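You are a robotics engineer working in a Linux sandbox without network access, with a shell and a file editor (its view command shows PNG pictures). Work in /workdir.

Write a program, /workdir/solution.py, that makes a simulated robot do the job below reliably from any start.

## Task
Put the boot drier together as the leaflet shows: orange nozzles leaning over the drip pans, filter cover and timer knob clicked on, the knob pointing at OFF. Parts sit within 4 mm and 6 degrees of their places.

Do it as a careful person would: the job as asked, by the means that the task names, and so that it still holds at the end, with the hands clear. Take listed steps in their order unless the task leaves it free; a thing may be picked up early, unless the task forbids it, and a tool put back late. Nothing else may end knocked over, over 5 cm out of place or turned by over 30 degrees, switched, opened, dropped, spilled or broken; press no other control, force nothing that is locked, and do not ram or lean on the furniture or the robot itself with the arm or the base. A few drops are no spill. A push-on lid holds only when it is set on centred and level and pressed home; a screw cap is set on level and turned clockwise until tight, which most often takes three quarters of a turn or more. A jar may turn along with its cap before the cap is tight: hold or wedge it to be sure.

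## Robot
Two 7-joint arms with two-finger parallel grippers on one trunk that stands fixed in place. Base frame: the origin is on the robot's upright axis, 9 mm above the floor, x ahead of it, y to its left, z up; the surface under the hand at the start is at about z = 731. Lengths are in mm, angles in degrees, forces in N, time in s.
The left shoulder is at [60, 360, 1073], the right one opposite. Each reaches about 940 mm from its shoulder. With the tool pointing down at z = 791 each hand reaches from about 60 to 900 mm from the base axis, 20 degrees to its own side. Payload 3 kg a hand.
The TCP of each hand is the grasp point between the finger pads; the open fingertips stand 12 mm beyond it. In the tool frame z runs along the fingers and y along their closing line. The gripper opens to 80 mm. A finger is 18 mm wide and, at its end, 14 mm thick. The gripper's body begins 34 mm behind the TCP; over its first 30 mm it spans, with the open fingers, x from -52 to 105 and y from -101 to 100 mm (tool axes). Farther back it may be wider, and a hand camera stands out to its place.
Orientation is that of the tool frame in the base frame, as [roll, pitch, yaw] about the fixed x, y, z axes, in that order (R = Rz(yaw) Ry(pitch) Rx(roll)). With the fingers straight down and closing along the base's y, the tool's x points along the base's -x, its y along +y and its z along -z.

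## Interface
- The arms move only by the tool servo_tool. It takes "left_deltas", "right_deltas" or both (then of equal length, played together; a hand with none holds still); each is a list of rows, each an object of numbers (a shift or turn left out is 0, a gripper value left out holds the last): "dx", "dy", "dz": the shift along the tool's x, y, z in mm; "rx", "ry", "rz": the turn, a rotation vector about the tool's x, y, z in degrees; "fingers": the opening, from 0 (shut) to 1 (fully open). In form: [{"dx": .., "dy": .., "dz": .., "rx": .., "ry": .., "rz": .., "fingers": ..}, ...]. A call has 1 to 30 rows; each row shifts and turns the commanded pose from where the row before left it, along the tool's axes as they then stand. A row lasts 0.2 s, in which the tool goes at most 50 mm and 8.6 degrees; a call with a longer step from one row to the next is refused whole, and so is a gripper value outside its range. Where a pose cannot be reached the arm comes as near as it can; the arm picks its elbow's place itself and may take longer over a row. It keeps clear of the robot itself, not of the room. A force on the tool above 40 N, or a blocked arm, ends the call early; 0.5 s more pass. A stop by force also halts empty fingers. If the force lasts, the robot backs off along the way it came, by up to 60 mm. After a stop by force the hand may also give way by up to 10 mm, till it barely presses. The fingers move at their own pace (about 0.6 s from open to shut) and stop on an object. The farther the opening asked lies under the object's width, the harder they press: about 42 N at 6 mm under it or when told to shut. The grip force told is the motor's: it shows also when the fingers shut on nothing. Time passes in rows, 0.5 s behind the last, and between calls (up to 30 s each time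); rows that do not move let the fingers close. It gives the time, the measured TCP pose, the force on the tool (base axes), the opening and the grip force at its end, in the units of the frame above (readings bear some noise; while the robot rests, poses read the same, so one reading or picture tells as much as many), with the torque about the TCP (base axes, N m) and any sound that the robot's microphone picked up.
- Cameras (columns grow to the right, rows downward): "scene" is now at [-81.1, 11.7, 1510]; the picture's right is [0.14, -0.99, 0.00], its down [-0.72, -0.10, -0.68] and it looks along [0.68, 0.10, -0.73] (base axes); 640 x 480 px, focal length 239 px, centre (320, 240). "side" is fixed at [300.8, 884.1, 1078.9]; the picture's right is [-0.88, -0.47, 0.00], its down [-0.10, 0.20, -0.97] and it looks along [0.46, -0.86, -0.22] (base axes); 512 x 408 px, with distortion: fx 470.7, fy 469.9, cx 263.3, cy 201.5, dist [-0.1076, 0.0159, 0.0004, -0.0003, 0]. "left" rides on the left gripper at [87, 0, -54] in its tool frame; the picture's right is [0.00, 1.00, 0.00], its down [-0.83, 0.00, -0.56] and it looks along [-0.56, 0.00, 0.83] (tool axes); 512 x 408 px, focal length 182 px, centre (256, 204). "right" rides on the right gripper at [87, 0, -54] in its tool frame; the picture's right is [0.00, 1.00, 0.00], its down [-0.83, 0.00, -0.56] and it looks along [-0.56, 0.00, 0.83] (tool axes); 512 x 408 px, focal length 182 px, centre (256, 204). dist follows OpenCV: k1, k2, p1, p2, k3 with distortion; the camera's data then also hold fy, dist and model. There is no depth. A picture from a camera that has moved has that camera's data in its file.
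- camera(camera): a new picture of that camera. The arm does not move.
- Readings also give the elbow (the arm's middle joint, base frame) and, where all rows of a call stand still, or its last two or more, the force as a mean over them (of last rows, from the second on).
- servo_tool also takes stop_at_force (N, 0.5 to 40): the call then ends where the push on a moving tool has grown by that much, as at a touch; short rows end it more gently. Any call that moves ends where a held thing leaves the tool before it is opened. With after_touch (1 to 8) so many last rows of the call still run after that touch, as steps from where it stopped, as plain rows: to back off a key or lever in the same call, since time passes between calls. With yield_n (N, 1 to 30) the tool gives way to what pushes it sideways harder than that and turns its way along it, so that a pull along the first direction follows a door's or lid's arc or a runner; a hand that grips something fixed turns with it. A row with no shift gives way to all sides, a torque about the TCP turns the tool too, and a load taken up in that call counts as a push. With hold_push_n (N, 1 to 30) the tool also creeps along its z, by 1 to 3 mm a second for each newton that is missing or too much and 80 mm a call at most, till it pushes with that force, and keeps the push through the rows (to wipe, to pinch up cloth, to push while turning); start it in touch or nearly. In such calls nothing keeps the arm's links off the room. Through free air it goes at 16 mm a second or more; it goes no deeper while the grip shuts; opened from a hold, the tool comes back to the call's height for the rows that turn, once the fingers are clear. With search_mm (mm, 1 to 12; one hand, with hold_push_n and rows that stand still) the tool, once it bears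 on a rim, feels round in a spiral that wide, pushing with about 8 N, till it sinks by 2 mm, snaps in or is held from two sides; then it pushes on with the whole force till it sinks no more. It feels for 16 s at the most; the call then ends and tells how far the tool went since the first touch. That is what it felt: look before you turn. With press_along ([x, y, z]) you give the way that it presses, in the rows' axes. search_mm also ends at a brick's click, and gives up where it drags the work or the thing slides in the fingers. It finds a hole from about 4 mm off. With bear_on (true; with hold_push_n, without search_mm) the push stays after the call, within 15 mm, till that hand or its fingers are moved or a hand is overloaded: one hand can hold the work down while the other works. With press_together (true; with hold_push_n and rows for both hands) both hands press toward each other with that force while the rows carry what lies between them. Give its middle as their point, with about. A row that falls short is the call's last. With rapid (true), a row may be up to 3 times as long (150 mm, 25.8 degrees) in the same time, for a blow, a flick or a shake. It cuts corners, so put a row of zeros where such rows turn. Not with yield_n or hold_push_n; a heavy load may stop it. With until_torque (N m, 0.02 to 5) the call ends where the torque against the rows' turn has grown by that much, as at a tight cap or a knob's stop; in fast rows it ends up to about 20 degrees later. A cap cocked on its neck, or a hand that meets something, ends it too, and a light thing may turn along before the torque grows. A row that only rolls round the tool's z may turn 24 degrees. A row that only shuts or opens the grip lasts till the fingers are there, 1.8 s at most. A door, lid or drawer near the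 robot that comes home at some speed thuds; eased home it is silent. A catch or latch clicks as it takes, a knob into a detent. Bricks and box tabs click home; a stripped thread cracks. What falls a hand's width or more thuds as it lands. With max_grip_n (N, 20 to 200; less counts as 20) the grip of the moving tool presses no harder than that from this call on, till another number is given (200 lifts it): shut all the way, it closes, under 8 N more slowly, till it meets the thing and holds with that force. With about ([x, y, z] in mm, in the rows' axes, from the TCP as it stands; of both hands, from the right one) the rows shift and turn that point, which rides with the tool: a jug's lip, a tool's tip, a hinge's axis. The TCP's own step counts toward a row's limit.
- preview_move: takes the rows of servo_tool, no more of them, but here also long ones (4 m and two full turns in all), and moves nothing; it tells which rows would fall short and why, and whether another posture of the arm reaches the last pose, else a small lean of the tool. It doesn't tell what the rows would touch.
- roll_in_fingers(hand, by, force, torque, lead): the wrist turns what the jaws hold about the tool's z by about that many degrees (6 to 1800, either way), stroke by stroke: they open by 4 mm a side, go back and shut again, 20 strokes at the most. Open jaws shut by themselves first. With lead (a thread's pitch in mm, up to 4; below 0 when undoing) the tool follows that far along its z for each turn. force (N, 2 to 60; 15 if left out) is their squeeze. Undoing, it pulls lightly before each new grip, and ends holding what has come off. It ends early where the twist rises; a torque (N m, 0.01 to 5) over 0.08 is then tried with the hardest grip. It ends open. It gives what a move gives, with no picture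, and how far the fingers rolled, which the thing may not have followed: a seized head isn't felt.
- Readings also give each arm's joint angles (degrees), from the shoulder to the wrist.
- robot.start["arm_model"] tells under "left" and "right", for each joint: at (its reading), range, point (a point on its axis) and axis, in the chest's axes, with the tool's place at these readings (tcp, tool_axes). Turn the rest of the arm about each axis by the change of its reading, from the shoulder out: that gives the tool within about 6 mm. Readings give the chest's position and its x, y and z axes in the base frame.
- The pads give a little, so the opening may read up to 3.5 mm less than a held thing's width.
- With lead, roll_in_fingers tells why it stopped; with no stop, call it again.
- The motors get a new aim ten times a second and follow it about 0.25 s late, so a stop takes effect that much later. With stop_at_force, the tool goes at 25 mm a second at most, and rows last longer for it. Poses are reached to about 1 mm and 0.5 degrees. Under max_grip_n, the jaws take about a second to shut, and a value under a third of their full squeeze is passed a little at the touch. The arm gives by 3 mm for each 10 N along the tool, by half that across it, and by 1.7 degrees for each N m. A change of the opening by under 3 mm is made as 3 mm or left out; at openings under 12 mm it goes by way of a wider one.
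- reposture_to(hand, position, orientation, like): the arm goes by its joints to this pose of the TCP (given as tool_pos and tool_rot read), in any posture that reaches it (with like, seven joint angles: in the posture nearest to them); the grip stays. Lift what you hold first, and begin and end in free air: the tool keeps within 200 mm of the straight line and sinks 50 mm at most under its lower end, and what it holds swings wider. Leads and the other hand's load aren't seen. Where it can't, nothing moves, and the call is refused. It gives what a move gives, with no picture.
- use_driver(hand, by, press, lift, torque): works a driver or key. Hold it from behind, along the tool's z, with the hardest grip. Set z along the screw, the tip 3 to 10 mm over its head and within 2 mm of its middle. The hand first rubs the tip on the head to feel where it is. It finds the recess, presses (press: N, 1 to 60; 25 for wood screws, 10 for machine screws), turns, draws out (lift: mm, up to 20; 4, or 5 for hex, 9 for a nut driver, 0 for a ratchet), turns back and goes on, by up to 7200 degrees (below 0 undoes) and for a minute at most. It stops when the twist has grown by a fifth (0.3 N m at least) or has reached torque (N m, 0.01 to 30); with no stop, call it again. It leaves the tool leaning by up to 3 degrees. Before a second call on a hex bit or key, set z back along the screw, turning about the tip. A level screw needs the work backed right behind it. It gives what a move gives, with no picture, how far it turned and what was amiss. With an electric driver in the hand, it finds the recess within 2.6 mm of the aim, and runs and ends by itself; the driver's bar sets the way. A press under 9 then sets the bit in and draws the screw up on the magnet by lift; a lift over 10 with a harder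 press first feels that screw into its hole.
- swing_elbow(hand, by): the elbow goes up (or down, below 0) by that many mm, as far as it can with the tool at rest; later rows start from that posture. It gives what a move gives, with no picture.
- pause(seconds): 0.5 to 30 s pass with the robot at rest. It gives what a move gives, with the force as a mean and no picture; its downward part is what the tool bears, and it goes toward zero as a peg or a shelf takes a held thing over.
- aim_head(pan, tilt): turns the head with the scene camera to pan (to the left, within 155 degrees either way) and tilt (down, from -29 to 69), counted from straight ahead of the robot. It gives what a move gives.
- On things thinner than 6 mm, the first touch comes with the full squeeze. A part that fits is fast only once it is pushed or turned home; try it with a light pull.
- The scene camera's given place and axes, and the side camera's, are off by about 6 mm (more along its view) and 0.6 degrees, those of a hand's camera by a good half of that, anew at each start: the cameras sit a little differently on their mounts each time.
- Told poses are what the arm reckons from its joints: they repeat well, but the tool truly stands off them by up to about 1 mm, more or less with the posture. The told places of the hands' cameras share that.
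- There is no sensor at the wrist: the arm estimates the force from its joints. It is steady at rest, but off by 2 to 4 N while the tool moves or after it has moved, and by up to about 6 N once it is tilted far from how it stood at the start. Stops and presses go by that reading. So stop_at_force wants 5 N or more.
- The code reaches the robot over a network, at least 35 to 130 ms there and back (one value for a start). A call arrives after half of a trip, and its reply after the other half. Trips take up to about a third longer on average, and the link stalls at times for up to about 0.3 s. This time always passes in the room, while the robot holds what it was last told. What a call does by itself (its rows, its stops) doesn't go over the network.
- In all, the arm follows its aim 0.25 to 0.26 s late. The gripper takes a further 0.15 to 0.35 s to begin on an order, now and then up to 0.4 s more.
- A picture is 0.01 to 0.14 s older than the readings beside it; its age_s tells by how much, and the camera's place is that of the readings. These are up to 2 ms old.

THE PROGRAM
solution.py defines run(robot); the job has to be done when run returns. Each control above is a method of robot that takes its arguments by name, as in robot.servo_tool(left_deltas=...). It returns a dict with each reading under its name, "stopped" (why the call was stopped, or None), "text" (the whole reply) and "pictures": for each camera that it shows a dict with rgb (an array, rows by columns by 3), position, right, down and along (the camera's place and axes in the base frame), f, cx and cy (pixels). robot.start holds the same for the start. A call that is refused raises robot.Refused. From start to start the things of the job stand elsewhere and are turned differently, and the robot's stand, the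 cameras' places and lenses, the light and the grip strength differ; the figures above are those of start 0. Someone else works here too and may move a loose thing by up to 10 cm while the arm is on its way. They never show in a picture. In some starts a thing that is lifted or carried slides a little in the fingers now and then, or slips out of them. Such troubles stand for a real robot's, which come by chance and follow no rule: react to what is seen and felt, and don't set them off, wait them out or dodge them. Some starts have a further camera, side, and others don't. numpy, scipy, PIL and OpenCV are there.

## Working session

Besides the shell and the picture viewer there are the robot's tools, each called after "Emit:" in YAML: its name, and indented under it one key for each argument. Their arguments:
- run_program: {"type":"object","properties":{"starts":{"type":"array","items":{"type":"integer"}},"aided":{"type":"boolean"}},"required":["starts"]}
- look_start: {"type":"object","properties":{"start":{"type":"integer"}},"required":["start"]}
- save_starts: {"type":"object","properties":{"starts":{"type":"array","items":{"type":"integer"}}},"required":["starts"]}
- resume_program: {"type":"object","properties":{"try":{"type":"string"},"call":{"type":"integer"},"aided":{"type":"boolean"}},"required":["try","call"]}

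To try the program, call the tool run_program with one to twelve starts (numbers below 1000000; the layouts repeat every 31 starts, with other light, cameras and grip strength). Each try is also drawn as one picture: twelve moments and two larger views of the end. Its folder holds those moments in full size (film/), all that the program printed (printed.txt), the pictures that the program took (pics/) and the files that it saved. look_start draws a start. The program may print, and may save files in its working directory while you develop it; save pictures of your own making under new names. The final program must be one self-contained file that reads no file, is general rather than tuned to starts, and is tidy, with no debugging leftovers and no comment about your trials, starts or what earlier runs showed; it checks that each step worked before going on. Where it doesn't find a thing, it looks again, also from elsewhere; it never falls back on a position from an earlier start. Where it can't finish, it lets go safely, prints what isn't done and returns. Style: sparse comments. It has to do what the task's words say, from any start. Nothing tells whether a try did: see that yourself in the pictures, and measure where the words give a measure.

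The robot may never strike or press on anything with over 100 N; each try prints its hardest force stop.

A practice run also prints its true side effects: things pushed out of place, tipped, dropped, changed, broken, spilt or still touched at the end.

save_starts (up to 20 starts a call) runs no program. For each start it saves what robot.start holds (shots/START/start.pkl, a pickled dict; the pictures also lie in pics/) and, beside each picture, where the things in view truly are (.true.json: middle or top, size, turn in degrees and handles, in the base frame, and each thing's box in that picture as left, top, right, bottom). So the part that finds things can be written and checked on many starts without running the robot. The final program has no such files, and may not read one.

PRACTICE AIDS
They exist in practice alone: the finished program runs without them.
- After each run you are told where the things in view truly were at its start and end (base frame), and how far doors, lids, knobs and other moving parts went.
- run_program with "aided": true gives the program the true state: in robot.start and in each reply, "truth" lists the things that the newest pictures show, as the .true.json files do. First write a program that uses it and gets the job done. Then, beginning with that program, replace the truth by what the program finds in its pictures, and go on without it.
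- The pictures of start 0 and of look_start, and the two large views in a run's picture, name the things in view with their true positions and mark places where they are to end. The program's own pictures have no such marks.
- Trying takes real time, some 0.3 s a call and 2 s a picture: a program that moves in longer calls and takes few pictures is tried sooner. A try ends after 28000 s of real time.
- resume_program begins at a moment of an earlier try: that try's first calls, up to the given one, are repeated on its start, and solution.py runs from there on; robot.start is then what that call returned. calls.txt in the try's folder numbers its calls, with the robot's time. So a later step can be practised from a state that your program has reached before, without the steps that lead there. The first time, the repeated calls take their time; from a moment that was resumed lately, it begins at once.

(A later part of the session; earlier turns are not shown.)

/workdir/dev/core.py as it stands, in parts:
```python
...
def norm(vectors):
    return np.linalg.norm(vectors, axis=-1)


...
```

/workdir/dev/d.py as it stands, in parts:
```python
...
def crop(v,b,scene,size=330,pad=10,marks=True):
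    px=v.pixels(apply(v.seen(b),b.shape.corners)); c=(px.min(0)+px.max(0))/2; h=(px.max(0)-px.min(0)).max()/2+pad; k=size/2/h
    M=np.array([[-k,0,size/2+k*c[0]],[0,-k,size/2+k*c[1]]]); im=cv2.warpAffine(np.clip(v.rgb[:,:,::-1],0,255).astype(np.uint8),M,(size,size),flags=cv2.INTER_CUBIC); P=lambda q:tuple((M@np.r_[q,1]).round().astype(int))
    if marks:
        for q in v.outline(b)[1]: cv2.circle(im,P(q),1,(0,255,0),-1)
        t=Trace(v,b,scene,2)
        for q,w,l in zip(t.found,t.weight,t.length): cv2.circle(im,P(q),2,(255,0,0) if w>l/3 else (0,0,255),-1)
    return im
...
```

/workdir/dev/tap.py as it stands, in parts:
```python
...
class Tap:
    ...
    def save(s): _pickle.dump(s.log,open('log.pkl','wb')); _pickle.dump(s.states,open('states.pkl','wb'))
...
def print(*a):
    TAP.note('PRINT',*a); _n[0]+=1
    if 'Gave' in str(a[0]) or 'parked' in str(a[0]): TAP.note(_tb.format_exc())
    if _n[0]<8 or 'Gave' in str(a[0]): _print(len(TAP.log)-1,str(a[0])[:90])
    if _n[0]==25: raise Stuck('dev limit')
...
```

```bash
cd /workdir && ls runs/047_start524 && cat src/20_shapes.py && cat > dev/judge.py <<'EOF'
import sys,re,numpy as np
# rows: unit, then name x y z yaw
REF={'bd':[(110,49,65),(-110,49,65)],'no':[(110,35.5,139.5),(-110,35.5,139.5)],'gd':[(38,54,45),(-38,54,45)],'gp':[(38,54,102.5),(-38,54,102.5)],
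 'pa':[(105,-38,26.5),(-105,-38,26.5)],'fi':[(-30,-42,30)],'ce':[(0,8,30.5)],'co':[(-30,-42,31.5)],'kn':[(40,-46,27.5)]}
order='bd no gd gp pa bd no gd gp pa fi ce co kn'.split()
for line in open(sys.argv[1]):
    v=[float(x) for x in line.split()]; s=int(v[0]); a=np.array(v[1:]).reshape(-1,4); u=a[0]; t=np.radians(u[3])
    R=np.array([[np.cos(t),np.sin(t),0],[-np.sin(t),np.cos(t),0],[0,0,1]]); out=[]
    for n,p in zip(order,a[1:]):
        q=R@(p[:3]-u[:3]); d=min(np.linalg.norm(q-r) for r in REF[n]); m=360 if n in('no','kn') else 180
        out.append((d,0 if n=='ce' else abs((p[3]-u[3]+m/2)%m-m/2),n))
    w=max(out); print(s,'worst mm %.1f (%s)'%(w[0],w[2]),'worst deg %.0f'%max(o[1] for o in out))
EOF
cat > /tmp/e47.txt <<'EOF'
524 657 104 776 -84 693 219 841 -84 679 217 916 -84 707 148 821 -84 707 147 879 96 608 204 803 96 717 0 841 -84 703 -1 916 -84 715 73 821 96 714 73 879 -84 631 -5 803 96 612 130 806 96 665 105 807 -67 612 129 808 96 616 59 804 -82
525 769 116 769 -89 816 227 834 91 803 227 909 -89 822 155 814 91 824 78 872 -89 730 222 796 -89 818 7 834 91 805 7 909 -89 823 79 814 -89 822 155 872 -90 732 12 796 -89 726 146 798 -89 777 117 800 36 726 146 801 -89 723 76 797 -89
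526 719 -5 770 -89 766 106 835 -90 752 106 909 -89 774 -42 815 -89 772 34 872 91 680 100 796 91 768 -114 835 90 755 -114 909 -90 772 34 815 91 774 -42 872 -89 683 -110 796 91 677 25 799 -89 727 -4 800 176 676 25 802 91 673 -45 798 -90
527 802 125 778 -91 852 233 843 89 839 234 918 -92 857 162 823 -91 855 86 881 88 766 231 805 89 847 14 843 -92 833 14 918 -92 854 86 823 -92 857 162 881 89 761 21 805 -91 760 156 808 -91 810 125 809 51 760 156 810 -91 755 86 806 -91
528 648 77 766 -88 701 -31 831 93 679 189 905 -86 701 117 811 -88 702 117 868 92 614 -29 792 92 692 189 831 -87 688 -31 905 -87 703 42 811 -88 703 42 868 93 606 180 792 -88 605 106 795 -88 657 78 796 33 605 106 797 92 604 36 793 -86
529 667 175 766 -86 723 69 831 94 693 287 905 -85 718 216 811 94 724 140 868 96 621 277 792 94 707 288 831 -85 709 68 905 -86 724 141 811 -86 719 216 868 -86 637 67 792 95 623 201 797 -85 675 175 796 -2 623 201 798 -86 624 131 794 -85
530 675 23 777 -88 719 135 842 92 705 135 917 -89 730 -13 822 91 727 63 880 92 641 -84 804 -88 727 -85 842 -88 714 -86 917 -89 727 63 822 -88 729 -13 880 91 633 127 804 92 632 51 808 -88 683 24 808 -120 631 51 809 -88 630 -19 805 -88
531 718 118 778 -85 756 232 843 -85 743 230 917 -85 769 161 823 -85 769 162 880 -85 671 219 804 95 775 13 843 -85 761 12 917 -86 775 85 823 94 775 85 880 94 689 10 804 95 673 144 807 -85 726 119 808 122 673 145 809 -85 675 75 805 -85
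532 725 240 781 -4 619 296 846 175 617 282 920 -5 767 291 826 -4 690 297 883 175 827 195 807 -4 838 281 846 176 837 267 920 -4 691 297 826 175 768 291 883 176 618 210 807 -5 692 201 809 177 726 248 811 -92 692 201 812 176 762 192 808 -2
533 764 46 778 -94 821 152 843 86 808 153 918 -94 821 79 823 -95 821 79 881 85 735 153 805 -94 803 -68 843 -94 790 -67 918 -94 815 4 823 86 815 5 881 -94 718 -56 805 -94 725 79 808 -94 772 45 809 116 725 79 810 86 715 10 806 -94
534 782 38 771 -99 846 139 836 -99 800 -76 910 -98 830 -8 816 -98 841 67 873 -99 761 148 797 -99 813 -78 836 -98 833 142 910 -99 841 67 816 81 830 -8 873 82 729 -61 797 -98 745 74 801 -98 790 36 801 94 745 74 802 81 730 5 798 -98
535 715 75 777 -98 777 178 842 83 763 179 917 -97 773 106 822 -98 773 106 880 -100 692 183 804 82 748 -41 842 83 734 -39 917 -97 764 30 822 -97 764 30 880 -97 663 -25 804 -98 677 110 807 -98 723 73 808 -33 677 110 809 82 664 41 805 -97
EOF
python dev/judge.py /tmp/e47.txt
```

```text
calls.txt
film
film.png
pics
printed.txt
solution.py
# ---------------------------------------------------------------- the kit and the hand

TABLE, DARK, GREY, WHITE, ORANGE, BLUE, BROWN, VAGUE, HIDDEN = range(9)
DECK = 52.3
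BOOT_PORTS, GLOVE_PORTS = [(-110, 48), (110, 48)], [(-38, 54), (38, 54)]
PAN_BEDS = [(-105, -38), (105, -38)]
FILTER_BED, CEDAR_CUP, SPINDLE = (-30, -42), (0, 8), (40, -46)


def stripes(paint, size, places, height):
    return [Solid(paint, prism(oblong(*size, 0, at), height, height + 0.2), bevel=0) for at in places]


def sleeve(outside, inside, *heights, paint=DARK):
    return Solid(paint, prism(outside, *heights), prism(inside, *heights), crisp=paint != VAGUE)


def horn(radius=2.3):
    rings = [(16.3, 19.9, 39), (17.3, -20, 40), (13.7, -24.7, 87.1), (13.7, -40, 87.1), (14.4, -45.6, 82.2)]
    return np.array([[side * (x - radius + radius * np.cos(up)), y + radius * np.sin(up) * np.cos(around),
                      z + radius * np.sin(up) * np.sin(around)] for x, y, z in rings for side in (-1, 1)
                     for up in np.radians([20, 55, 90]) for around in np.radians(np.arange(0, 360, 30))])


UNIT = Shape(
    [Solid(GREY, np.vstack([prism(oblong(282, 164, 5.5), 0), prism(oblong(283.8, 163.8, 5.5), DECK - 3.3),
                            prism(oblong(277.2, 157.2, 5.5), DECK)])),
     sleeve(oblong(57.6, 37.7, 4, FILTER_BED), oblong(49.3, 29.7, 0, FILTER_BED), DECK, DECK + 10.2),
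     sleeve(disc(33.9, CEDAR_CUP), disc(25, CEDAR_CUP), DECK, DECK + 10.5),
     Solid(VAGUE, prism(disc(6, SPINDLE), DECK, DECK + 10), crisp=False)]
    + [Solid(DARK, prism(oblong(27.7, 37.7, 0, at), DECK, DECK + 17.3)) for at in BOOT_PORTS]
    + [Solid(DARK, prism(oblong(23.7, 19.7, 0, at), DECK, DECK + 15.3)) for at in GLOVE_PORTS]
    + [sleeve(oblong(63, 73, 5, at), oblong(55, 65, 2, at), DECK, DECK + 5, paint=VAGUE) for at in PAN_BEDS])
FILTER = Shape([Solid(WHITE, prism(oblong(50, 30), 0, 22))] + stripes(VAGUE, (5, 28), [(-22.5, 0), (22.5, 0)], 22))
COVER = Shape([sleeve(oblong(64, 44, 4.3), oblong(59, 39), 0, 26), Solid(DARK, prism(oblong(64, 44), 26, 28))]
              + stripes(GREY, (2.25, 32), [(x, 0) for x in range(-24, 25, 6)], 28))
KNOB = Shape([Solid(ORANGE, prism(disc(30), 0, 20), bevel=0.5)])
CEDAR = Shape([Solid(BROWN, prism(disc(26), 0, 26))])
PAN = Shape([Solid(DARK, prism(oblong(54, 64, 5.1), 0, 18))])
GLOVE_DUCT = Shape([Solid(DARK, prism(oblong(30, 26, 4), 0, 55))])
BOOT_DUCT = Shape([Solid(DARK, prism(oblong(34, 44, 4), 0, 95))])
BLADE = [(15.8, 26.8), (25, 47.4), (23.15, 76), (20.5, 84), (15, 89.1), (8, 91.2)]
PADDLE = Shape([Solid(BLUE, prism(oblong(23.7, 20), 0, 16)), Solid(BLUE, prism(oblong(30, 26), 16, 26.8)),
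                Solid(BLUE, np.vstack([block((-x, x), (-8.3, 8.3), [z]) for x, z in BLADE]))])
NOZZLE = Shape([Solid(ORANGE, prism(oblong(27.8, 38), 0, 18)), Solid(ORANGE, prism(oblong(34, 44), 18, 41)),
                Solid(ORANGE, horn())] + stripes(DARK, (18.5, 2.4), [(0, -27.6), (0, -31.9), (0, -36.3)], 89.4))
LEAFLET = Shape([Solid(WHITE, np.vstack([block((-210, 210), (-96, -90), [0]), block((-210, 210), (54, 60), [264])])),
                 Solid(WHITE, block((-210, 210), (-93, 96), (0, 3))),
                 Solid(VAGUE, np.vstack([block((-195, 195), (-90, 92), [3]), block((-195, 195), [58], [260])]),
                       crisp=False)])

FINGER = Shape([Solid(DARK, np.vstack([block((-9.75, 9.75), (1.5, 8.85), [-4.9]),
                                       block((-8.7, 8.7), (1.5, 9.25), [9.75])]), bevel=0)]
               + [Solid(paint, np.vstack(pieces), crisp=False) for paint, *pieces in [
                   (VAGUE, block((-10, 10), (-2, 1.5), (-5.2, 10))),
                   (GREY, block((-8.7, 8.7), (9, 12.5), (-4.8, 9.6))),
                   (GREY, block((-9.5, 9.5), (8.85, 14), [-4.9]), block((-10, 10), (18, 26), [-21])),
                   (VAGUE, block((-10, 10), (12.5, 15.5), (10, -5)), block((-11, 11), [28], [-21])),
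                   (VAGUE, block((-11.5, 11.5), (9, 28), (-36, -21)))]])
PALM = Shape([Solid(VAGUE, block((-21, 21), (-105, 105), (-100, -33)), crisp=False)])
LOOKS = collections.defaultdict(lambda: {DARK: 1}, {
    UNIT: {GREY: 1, DARK: 0.6}, LEAFLET: {GREY: 1, DARK: 0.5}, FILTER: {GREY: 1, DARK: 0.2},
    COVER: {DARK: 1, GREY: 0.8}, KNOB: {ORANGE: 1, BROWN: 0.3}, NOZZLE: {ORANGE: 1, BROWN: 0.3},
    PADDLE: {BLUE: 1}, CEDAR: {BROWN: 1, ORANGE: 0.1}})


524 worst mm 1.9 (no) worst deg 2
525 worst mm 1.9 (pa) worst deg 1
526 worst mm 1.9 (bd) worst deg 1
527 worst mm 2.7 (no) worst deg 1
528 worst mm 1.5 (gp) worst deg 2
529 worst mm 1.8 (no) worst deg 2
530 worst mm 1.9 (no) worst deg 1
531 worst mm 2.1 (no) worst deg 1
532 worst mm 2.2 (fi) worst deg 2
533 worst mm 2.4 (bd) worst deg 1
534 worst mm 1.6 (pa) worst deg 1
535 worst mm 2.5 (no) worst deg 2
```

View /workdir/runs/047_start534/film.png

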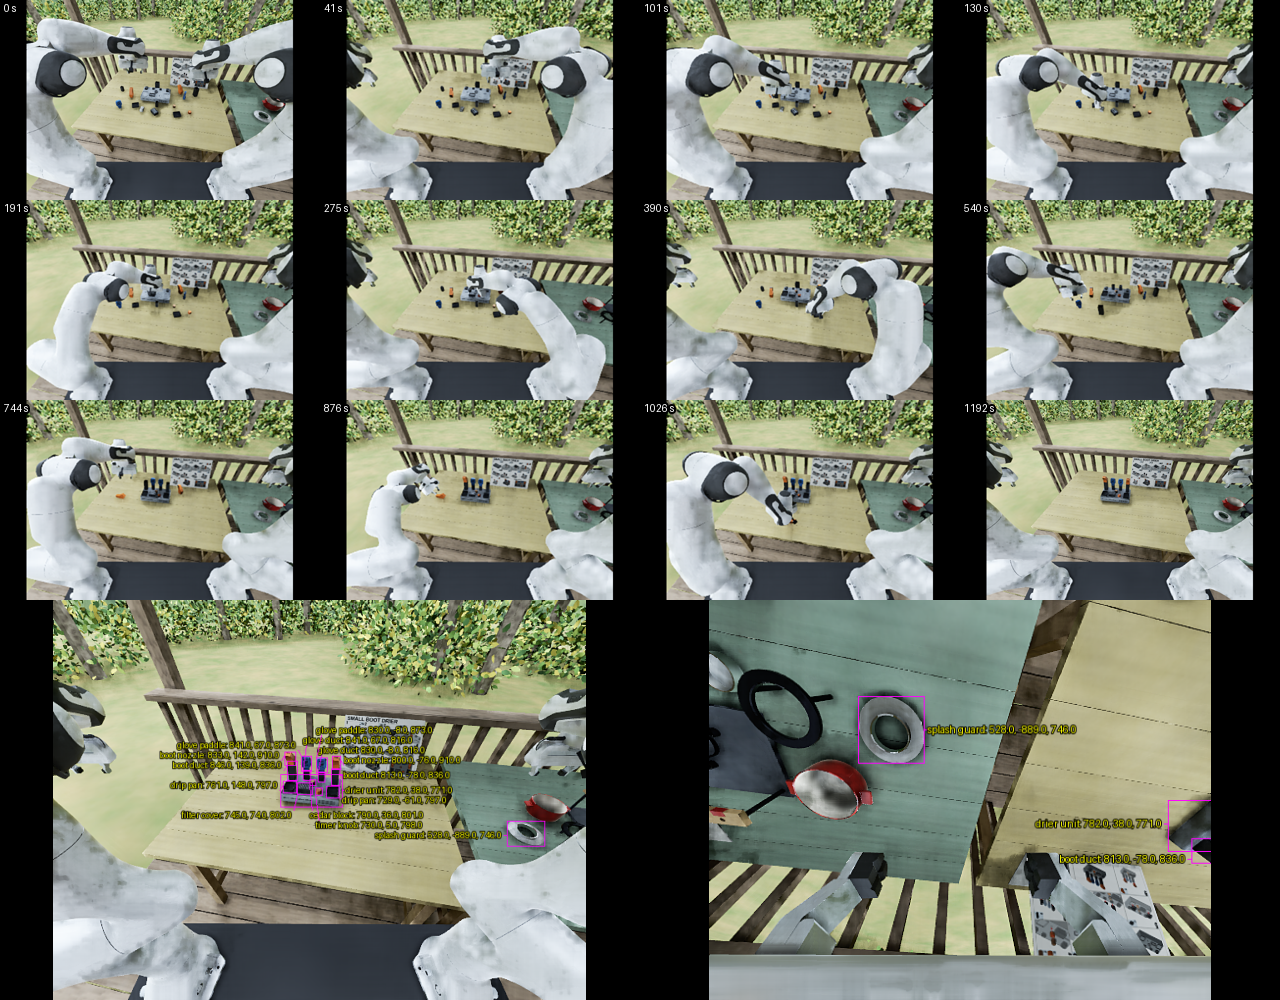

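```bash
cd /workdir && tail -n 12 runs/047_start524/calls.txt | cut -c1-160; for s in $(seq 524 535); do echo -n "$s: "; grep -c -i "snap\|click" runs/047_start$s/calls.txt | tr '\n' ' '; ls runs/047_start$s/pics | grep png | tail -1; done
python - <<'EOF'
import glob
from PIL import Image, ImageDraw
W=Image.new('RGB',(4*400,3*300))
for i,s in enumerate(range(524,536)):
    fs=sorted(glob.glob(f'runs/047_start{s}/pics/*.png'))
    im=Image.open(fs[-4]).convert('RGB').crop((106,70,406,295)).resize((400,300),Image.LANCZOS)
    ImageDraw.Draw(im).text((4,4),str(s),fill='red')
    W.paste(im,(i%4*400,i//4*300))
W.save('pics/end47.png')
EOF
```

```text
398 740.3 s camera
399 745.9 s servo_tool
400 746.9 s pause
401 747.0 s camera
402 750.3 s servo_tool
403 751.4 s pause
404 751.4 s camera
405 756.2 s servo_tool
406 757.2 s pause
407 757.3 s camera
408 759.5 s servo_tool
409 765.8 s servo_tool
524: 0 454_left.png
525: 0 433_left.png
526: 0 425_left.png
527: 0 760_left.png
528: 0 476_left.png
529: 0 533_left.png
530: 0 475_left.png
531: 0 433_left.png
532: 0 533_left.png
533: 0 454_right.png
534: 0 650_right.png
535: 0 729_right.png
```

View /workdir/pics/end47.png

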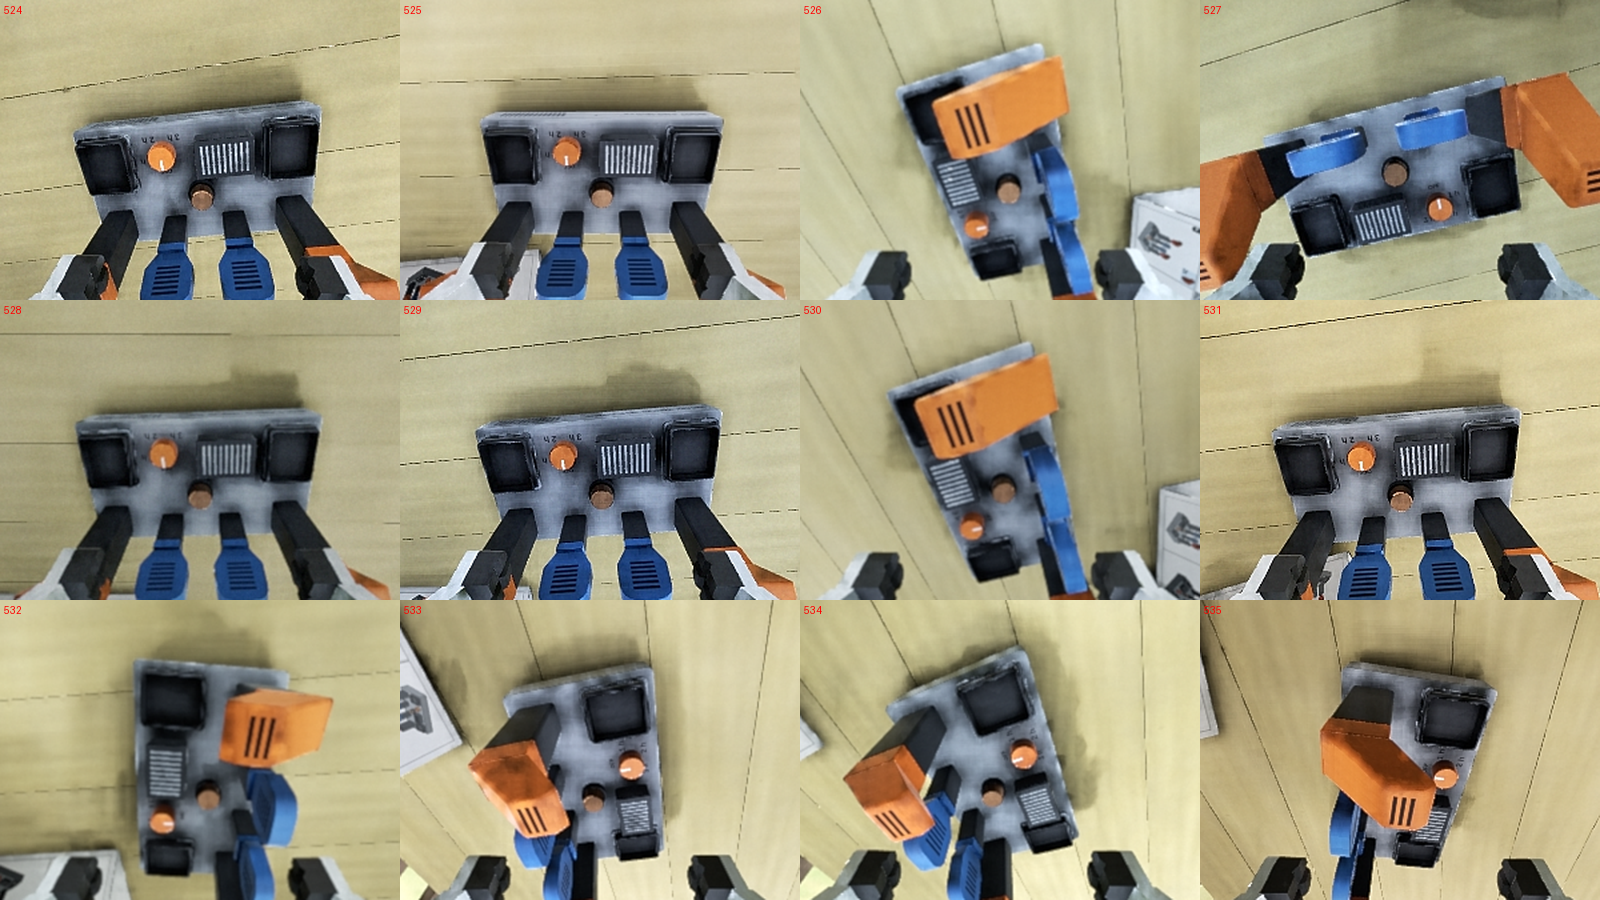

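```bash
cd /workdir && cat src/10_geometry.py | head -40 && cat src/40_arm.py && sed -n 1,68p src/35_seek.py && grep -n "#" solution.py | cut -c1-150
```

```text
"""Assembles the boot drier: finds the parts by fitting their shapes to the hand cameras'
pictures, then picks, places and checks them in the leaflet's order."""
import collections
import functools
import itertools

import cv2
import numpy as np
from scipy import ndimage
from scipy.sparse.csgraph import dijkstra
from scipy.spatial import ConvexHull, cKDTree
from scipy.spatial.transform import Rotation

X, Y, Z = np.eye(3)
HANDS = ("left", "right")


# ---------------------------------------------------------------- geometry

def pose(rot=np.eye(3), at=(0, 0, 0)):
    out = np.eye(4)
    out[:3, :3], out[:3, 3] = rot, at
    return out


def shift(by):
    return pose(at=by)


def turn(vector, about=(0, 0, 0)):
    """A turn by a rotation vector in degrees about a point."""
    rot = cv2.Rodrigues(np.radians(np.asarray(vector, float)))[0]
    return pose(rot, about - rot @ about)


def turn_of(frame):
    return Rotation.from_matrix(frame[:3, :3]).as_rotvec(degrees=True)


def inv(frame):
# ---------------------------------------------------------------- the arms

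DOWN = turn(180 * Y)
CAMERA = shift((87, 0, -54)) @ turn(90 * Z) @ turn(-34.22 * X)
OPEN = 80.0
LONGEST, FLANGE, ROLL_MIDDLE, ROLL_HALF = 719, 207, -45, 164


def pointing(at, spin=0.0, pitch=0.0):
    """A tool pose: straight down with the camera toward the robot, then pitched ahead and spun."""
    return shift(at) @ turn(spin * Z) @ turn(-pitch * Y) @ DOWN


class Hand:
    def __init__(self, robot, name):
        self.robot, self.name, self.side = robot, name, 1 if name == "left" else -1
        self.shoulder = np.add(robot.start["chest position"], (60, 360 * self.side, 0))
        self.reply, self.offset, self.heard = robot.start, pose(), ""
        self.mount, self.view, self.failures = Mount(CAMERA), None, []
        self.rest = pointing((520, 750 * self.side, self.shoulder[2]))

    def read(self, what):
        return np.array(self.reply[f"{self.name}_{what}"])

    @property
    def told(self):
        return pose(Rotation.from_euler("xyz", self.read("tool_rot"), degrees=True).as_matrix(), self.read("tool_pos"))

    @property
    def frame(self):
        return self.told @ self.offset

    @property
    def opening(self):
        return float(self.read("width"))

    @property
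    def downward(self):
        return (-self.frame[2, :3]).tolist()

    @property
    def clicked(self):
        return "snap" in self.heard or "click" in self.heard

    @property
    def wound_up(self):
        joints = self.read("joint angles")
        return (abs(joints[:5:2]) > (115, 115, 95)).any() or joints[3] < 15

    def unwind(self):
        """Goes by the joints to a plain posture high over the table."""
        self.reply = self.robot.reposture_to(hand=self.name, position=[650, 330 * self.side, self.shoulder[2] + 30],
                                             orientation=[180, 0, 180], like=[3, 10, 0, 105, 0, 65, 3])

    def posture(self, frames):
        """For many tool poses, elbow up: the wrists, forearms, spans from the shoulder and last joint's angles."""
        along = frames[:, :3, 2]
        flange = frames[:, :3, 3] - FLANGE * along - self.shoulder
        forearm = unit(flange * (1, 1, 0))
        for _ in range(4):
            out = unit(forearm - along * dot(forearm, along)[:, None])
            wrist = flange - 88 * out
            span = norm(wrist)
            bend = np.arccos(np.clip((span ** 2 + 392.8 ** 2 - 326.6 ** 2) / (2 * 392.8 * span), -1, 1))
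            slope = np.maximum(np.arcsin(wrist[:, 2] / span) - bend - 0.21, -1.0)[:, None]
            forearm = unit(wrist * (1, 1, 0)) * np.cos(slope) + Z * np.sin(slope)
        roll = self.side * np.degrees(np.arctan2(-dot(out, frames[:, :3, 1]), -dot(out, frames[:, :3, 0])))
        return wrist + self.shoulder, forearm, span, wrap(roll - ROLL_MIDDLE) + ROLL_MIDDLE

    def coordinates(self, frame):
        """Place, lean and spin of a pose, the spin counted as the last joint can follow it."""
        lean = unit(np.cross(-Z, frame[:3, 2])) * angle(-Z, frame[:3, 2])
        rough = heading(frame[:3, 3] - self.shoulder) + self.side * self.posture(frame[None])[3][0]
        return np.r_[frame[:3, 3], lean, rough + wrap(heading(-(turn(-lean) @ frame)[:3, 0]) - rough)]

    def path(self, *frames, step=40.0):
        """The poses of the rows that lead from the first frame through the others, slowly where they go down."""
        rows = []
        for start, end in zip(frames, frames[1:]):
            a, b = self.coordinates(start), self.coordinates(end)
            if abs(wrap(b[6] - a[6])) < 20:
                b[6] = a[6] + wrap(b[6] - a[6])
            by = b - a
            count = int(np.ceil(max(norm(by[:3]) / step, -by[2] / 10, (norm(by[3:6]) + abs(by[6])) / 8, 1)))
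            rows += [shift(c[:3]) @ turn(c[3:6]) @ turn(c[6] * Z) @ DOWN for c in np.linspace(a, b, count + 1)[1:]]
        return rows

    def sweep(self, start, end):
        """Poses along a level way, bent so that the arm neither folds up nor overstretches."""
        tools = np.array([start] + self.path(start, end, step=28))
        spans = self.posture(tools)[2]
        wanted = spans.clip(min(spans[0], spans[-1], 560), LONGEST - 8)
        for _ in range(3):
            wrists, _, spans, _ = self.posture(tools)
            tools[:, :2, 3] += unit(wrists - self.shoulder)[:, :2] * (wanted - spans)[:, None]
        return tools

    def deltas(self, poses):
        steps = [inv(a) @ b for a, b in zip([self.frame] + poses, poses)]
        return [dict(zip(("dx", "dy", "dz", "rx", "ry", "rz"), np.r_[s[:3, 3], turn_of(s)].tolist())) for s in steps]

    def send(self, rows, **options):
        """Plays the rows; False if something stopped them."""
        for start in range(0, len(rows), 30):
            self.reply = self.robot.servo_tool(**{self.name + "_deltas": rows[start:start + 30]}, **options)
            self.heard += str(self.reply.get("heard", ""))
            if self.reply["stopped"]:
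                return False
        return True

    def go(self, *frames, step=40.0, opening=None, **options):
        rows = self.deltas(self.path(self.frame, *frames, step=step))
        if opening is not None:
            rows[0]["fingers"] = float(opening) / OPEN
        return self.send(rows, **options)

    def press(self, force):
        self.send([{}] * 8, hold_push_n=force, press_along=self.downward)

    def is_at(self, frame):
        offset = inv(frame) @ self.frame
        return norm(offset[:3, 3]) < 4 and norm(turn_of(offset)) < 3

    def grip(self, opening):
        """Opens or shuts the fingers, and waits till they have followed."""
        for _ in range(5):
            self.send([{"fingers": float(opening) / OPEN}])
            if self.opening > opening - 4 and (opening or self.read("grasp_force") > 10):
                break

    def look(self):
        self.reply = self.robot.pause(seconds=0.5)
        picture = self.robot.camera(camera=self.name)["pictures"][self.name]
        axes = Rotation.from_matrix(np.c_[picture["right"], picture["down"], picture["along"]]).as_matrix()
        self.offset = inv(self.told) @ pose(axes, picture["position"]) @ inv(CAMERA)
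        self.view = View(self, picture)
        return self.view


# ---------------------------------------------------------------- finding things in pictures

def find_fingers(views):
    """Finds where a camera really sits on its hand from the fingertips in its pictures."""
    view, mount = views[0], views[0].mount
    light = np.median([v.rgb.mean(2) for v in views], axis=0)
    moves = block(*[np.arange(-15, 15.1, 1.25)] * 3)
    score = 0
    for finger in view.fingers:
        trace = Trace(view, finger, [], 1)
        pixels = view.pixels(apply(view.seen(finger), trace.points) - moves[:, None])
        score += (sample(light, pixels + 2 * trace.normals) - 2 * sample(light, pixels - 2 * trace.normals)).sum(1)
    mount.frame = mount.frame @ shift(moves[score.argmax()])
    fit(views, [], [Unknown(mount, (2, 2, 2, 0.1, 0.1, 0.1))], [], (4, 2))


def find_mark(views, knob, scene):
    """Turns the knob's frame to where the pictures show its white line. Returns how clear the line is."""
    def paleness(view, points):
        colours = sample(view.rgb, view.pixels(apply(view.seen(knob), points)))
        return colours[..., 2] / (colours[..., 0] + 10)

    def shows_top(view):
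        ring = apply(view.seen(knob), prism(disc(22), 20))
        pixels = view.pixels(ring)
        return view.within(pixels).all() and (abs(view.cast(pixels, scene)[0] - norm(ring)) < 1).all()

    views = sorted(filter(shows_top, views), key=lambda view: norm(view.seen(knob)[:3, 3]))
    spins = np.arange(360)
    spokes = np.array([apply(turn(spin * Z), block([0], range(5, 12), [20.4])) for spin in spins])
    score = sum((np.median(paleness(view, spokes), axis=1) / len(views) for view in views), np.zeros(len(spins)))
    score = ndimage.gaussian_filter1d(score - np.median(score), 6, mode="wrap")
    if score.max() > 0.04:
        knob.frame = knob.frame @ turn(spins[score.argmax()] * Z)
        aside, along = np.arange(-4, 4.1, 0.25), np.arange(4, 11.1, 0.5)
        for _ in range(2 if norm(views[0].seen(knob)[:3, 3]) < 200 else 0):
            pale = paleness(views[0], block(aside, along, [20.4]).reshape(len(aside), -1, 3))
            pale = np.maximum(pale - 0.7 * np.percentile(pale, 30) - 0.3 * pale.max(), 1e-6)
            slope = np.polyfit(along, aside @ pale / pale.sum(0), 1)[0]
            knob.frame = knob.frame @ turn(-np.degrees(np.arctan(slope)) * Z)
    return score.max()


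def relief(view, part, scene):
    """How patterned a flat part's top looks in a picture, and how much that picture counts."""
    face = block(*[np.linspace(-0.72, 0.72, 15)] * 2, [1])
    face = face[norm(face[:, :2]) < (0.75 if part.shape is KNOB else 2)]
    points = apply(view.seen(part), face * part.shape.high)
    pixels = view.pixels(points)
    facing = -unit(points.mean(0)) @ view.seen(part)[:3, 2]
    if facing < 0.35 or not view.within(pixels).all() or (view.cast(pixels, scene)[0] < norm(points) - 2).any():
        return 1, 0
    red, green, blue = sample(view.rgb, pixels[None])[0].T
    level, span = (255 * blue / (red + 10), (50, 97)) if part.shape is KNOB else (green, (3, 97))
    low, high = np.percentile(level - face @ np.linalg.lstsq(face, level, rcond=None)[0], span)
    return high - low + 1, np.sqrt(ConvexHull(pixels).volume) * max(part.world[2, 2], 0.2)


def set_right_way_up(views, part, scene):
    """Turns a part's frame over once the pictures show its patterned top where its plain underside should be."""
    frames = {1: part.frame, -1: part.frame @ turn(180 * X, part.shape.centre)}
    for view, sign in itertools.product(views, frames):
        part.frame = frames[sign]
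        pattern, weight = relief(view, part, scene)
        part.right_way_up += sign * weight * np.clip(np.log(pattern / part.kind.pattern), -1, 1)
    part.frame, part.right_way_up = frames[-1 if part.right_way_up < 0 else 1], abs(part.right_way_up)


18:# ---------------------------------------------------------------- geometry
195:# ---------------------------------------------------------------- the kit and the hand
261:# ---------------------------------------------------------------- fitting shapes to pictures
264:BLEED = 0.54  # pixels by which bright areas spread into dark ones
535:# ---------------------------------------------------------------- finding things in pictures
708:# ---------------------------------------------------------------- the arms
847:# ---------------------------------------------------------------- the leaflet's steps
949:# ---------------------------------------------------------------- what stands on the table
1063:            part.frame[2, 3] += part.seat.centre[2] - part.centre[2]  # pictures tell little about its height
1194:                break  # seated parts may be hidden by what is missing
1245:# ---------------------------------------------------------------- choosing grasps and ways
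1648:# ---------------------------------------------------------------- doing the job
1665:        self.steady = []  # pictures between which the load hasn't moved in the fingers
```

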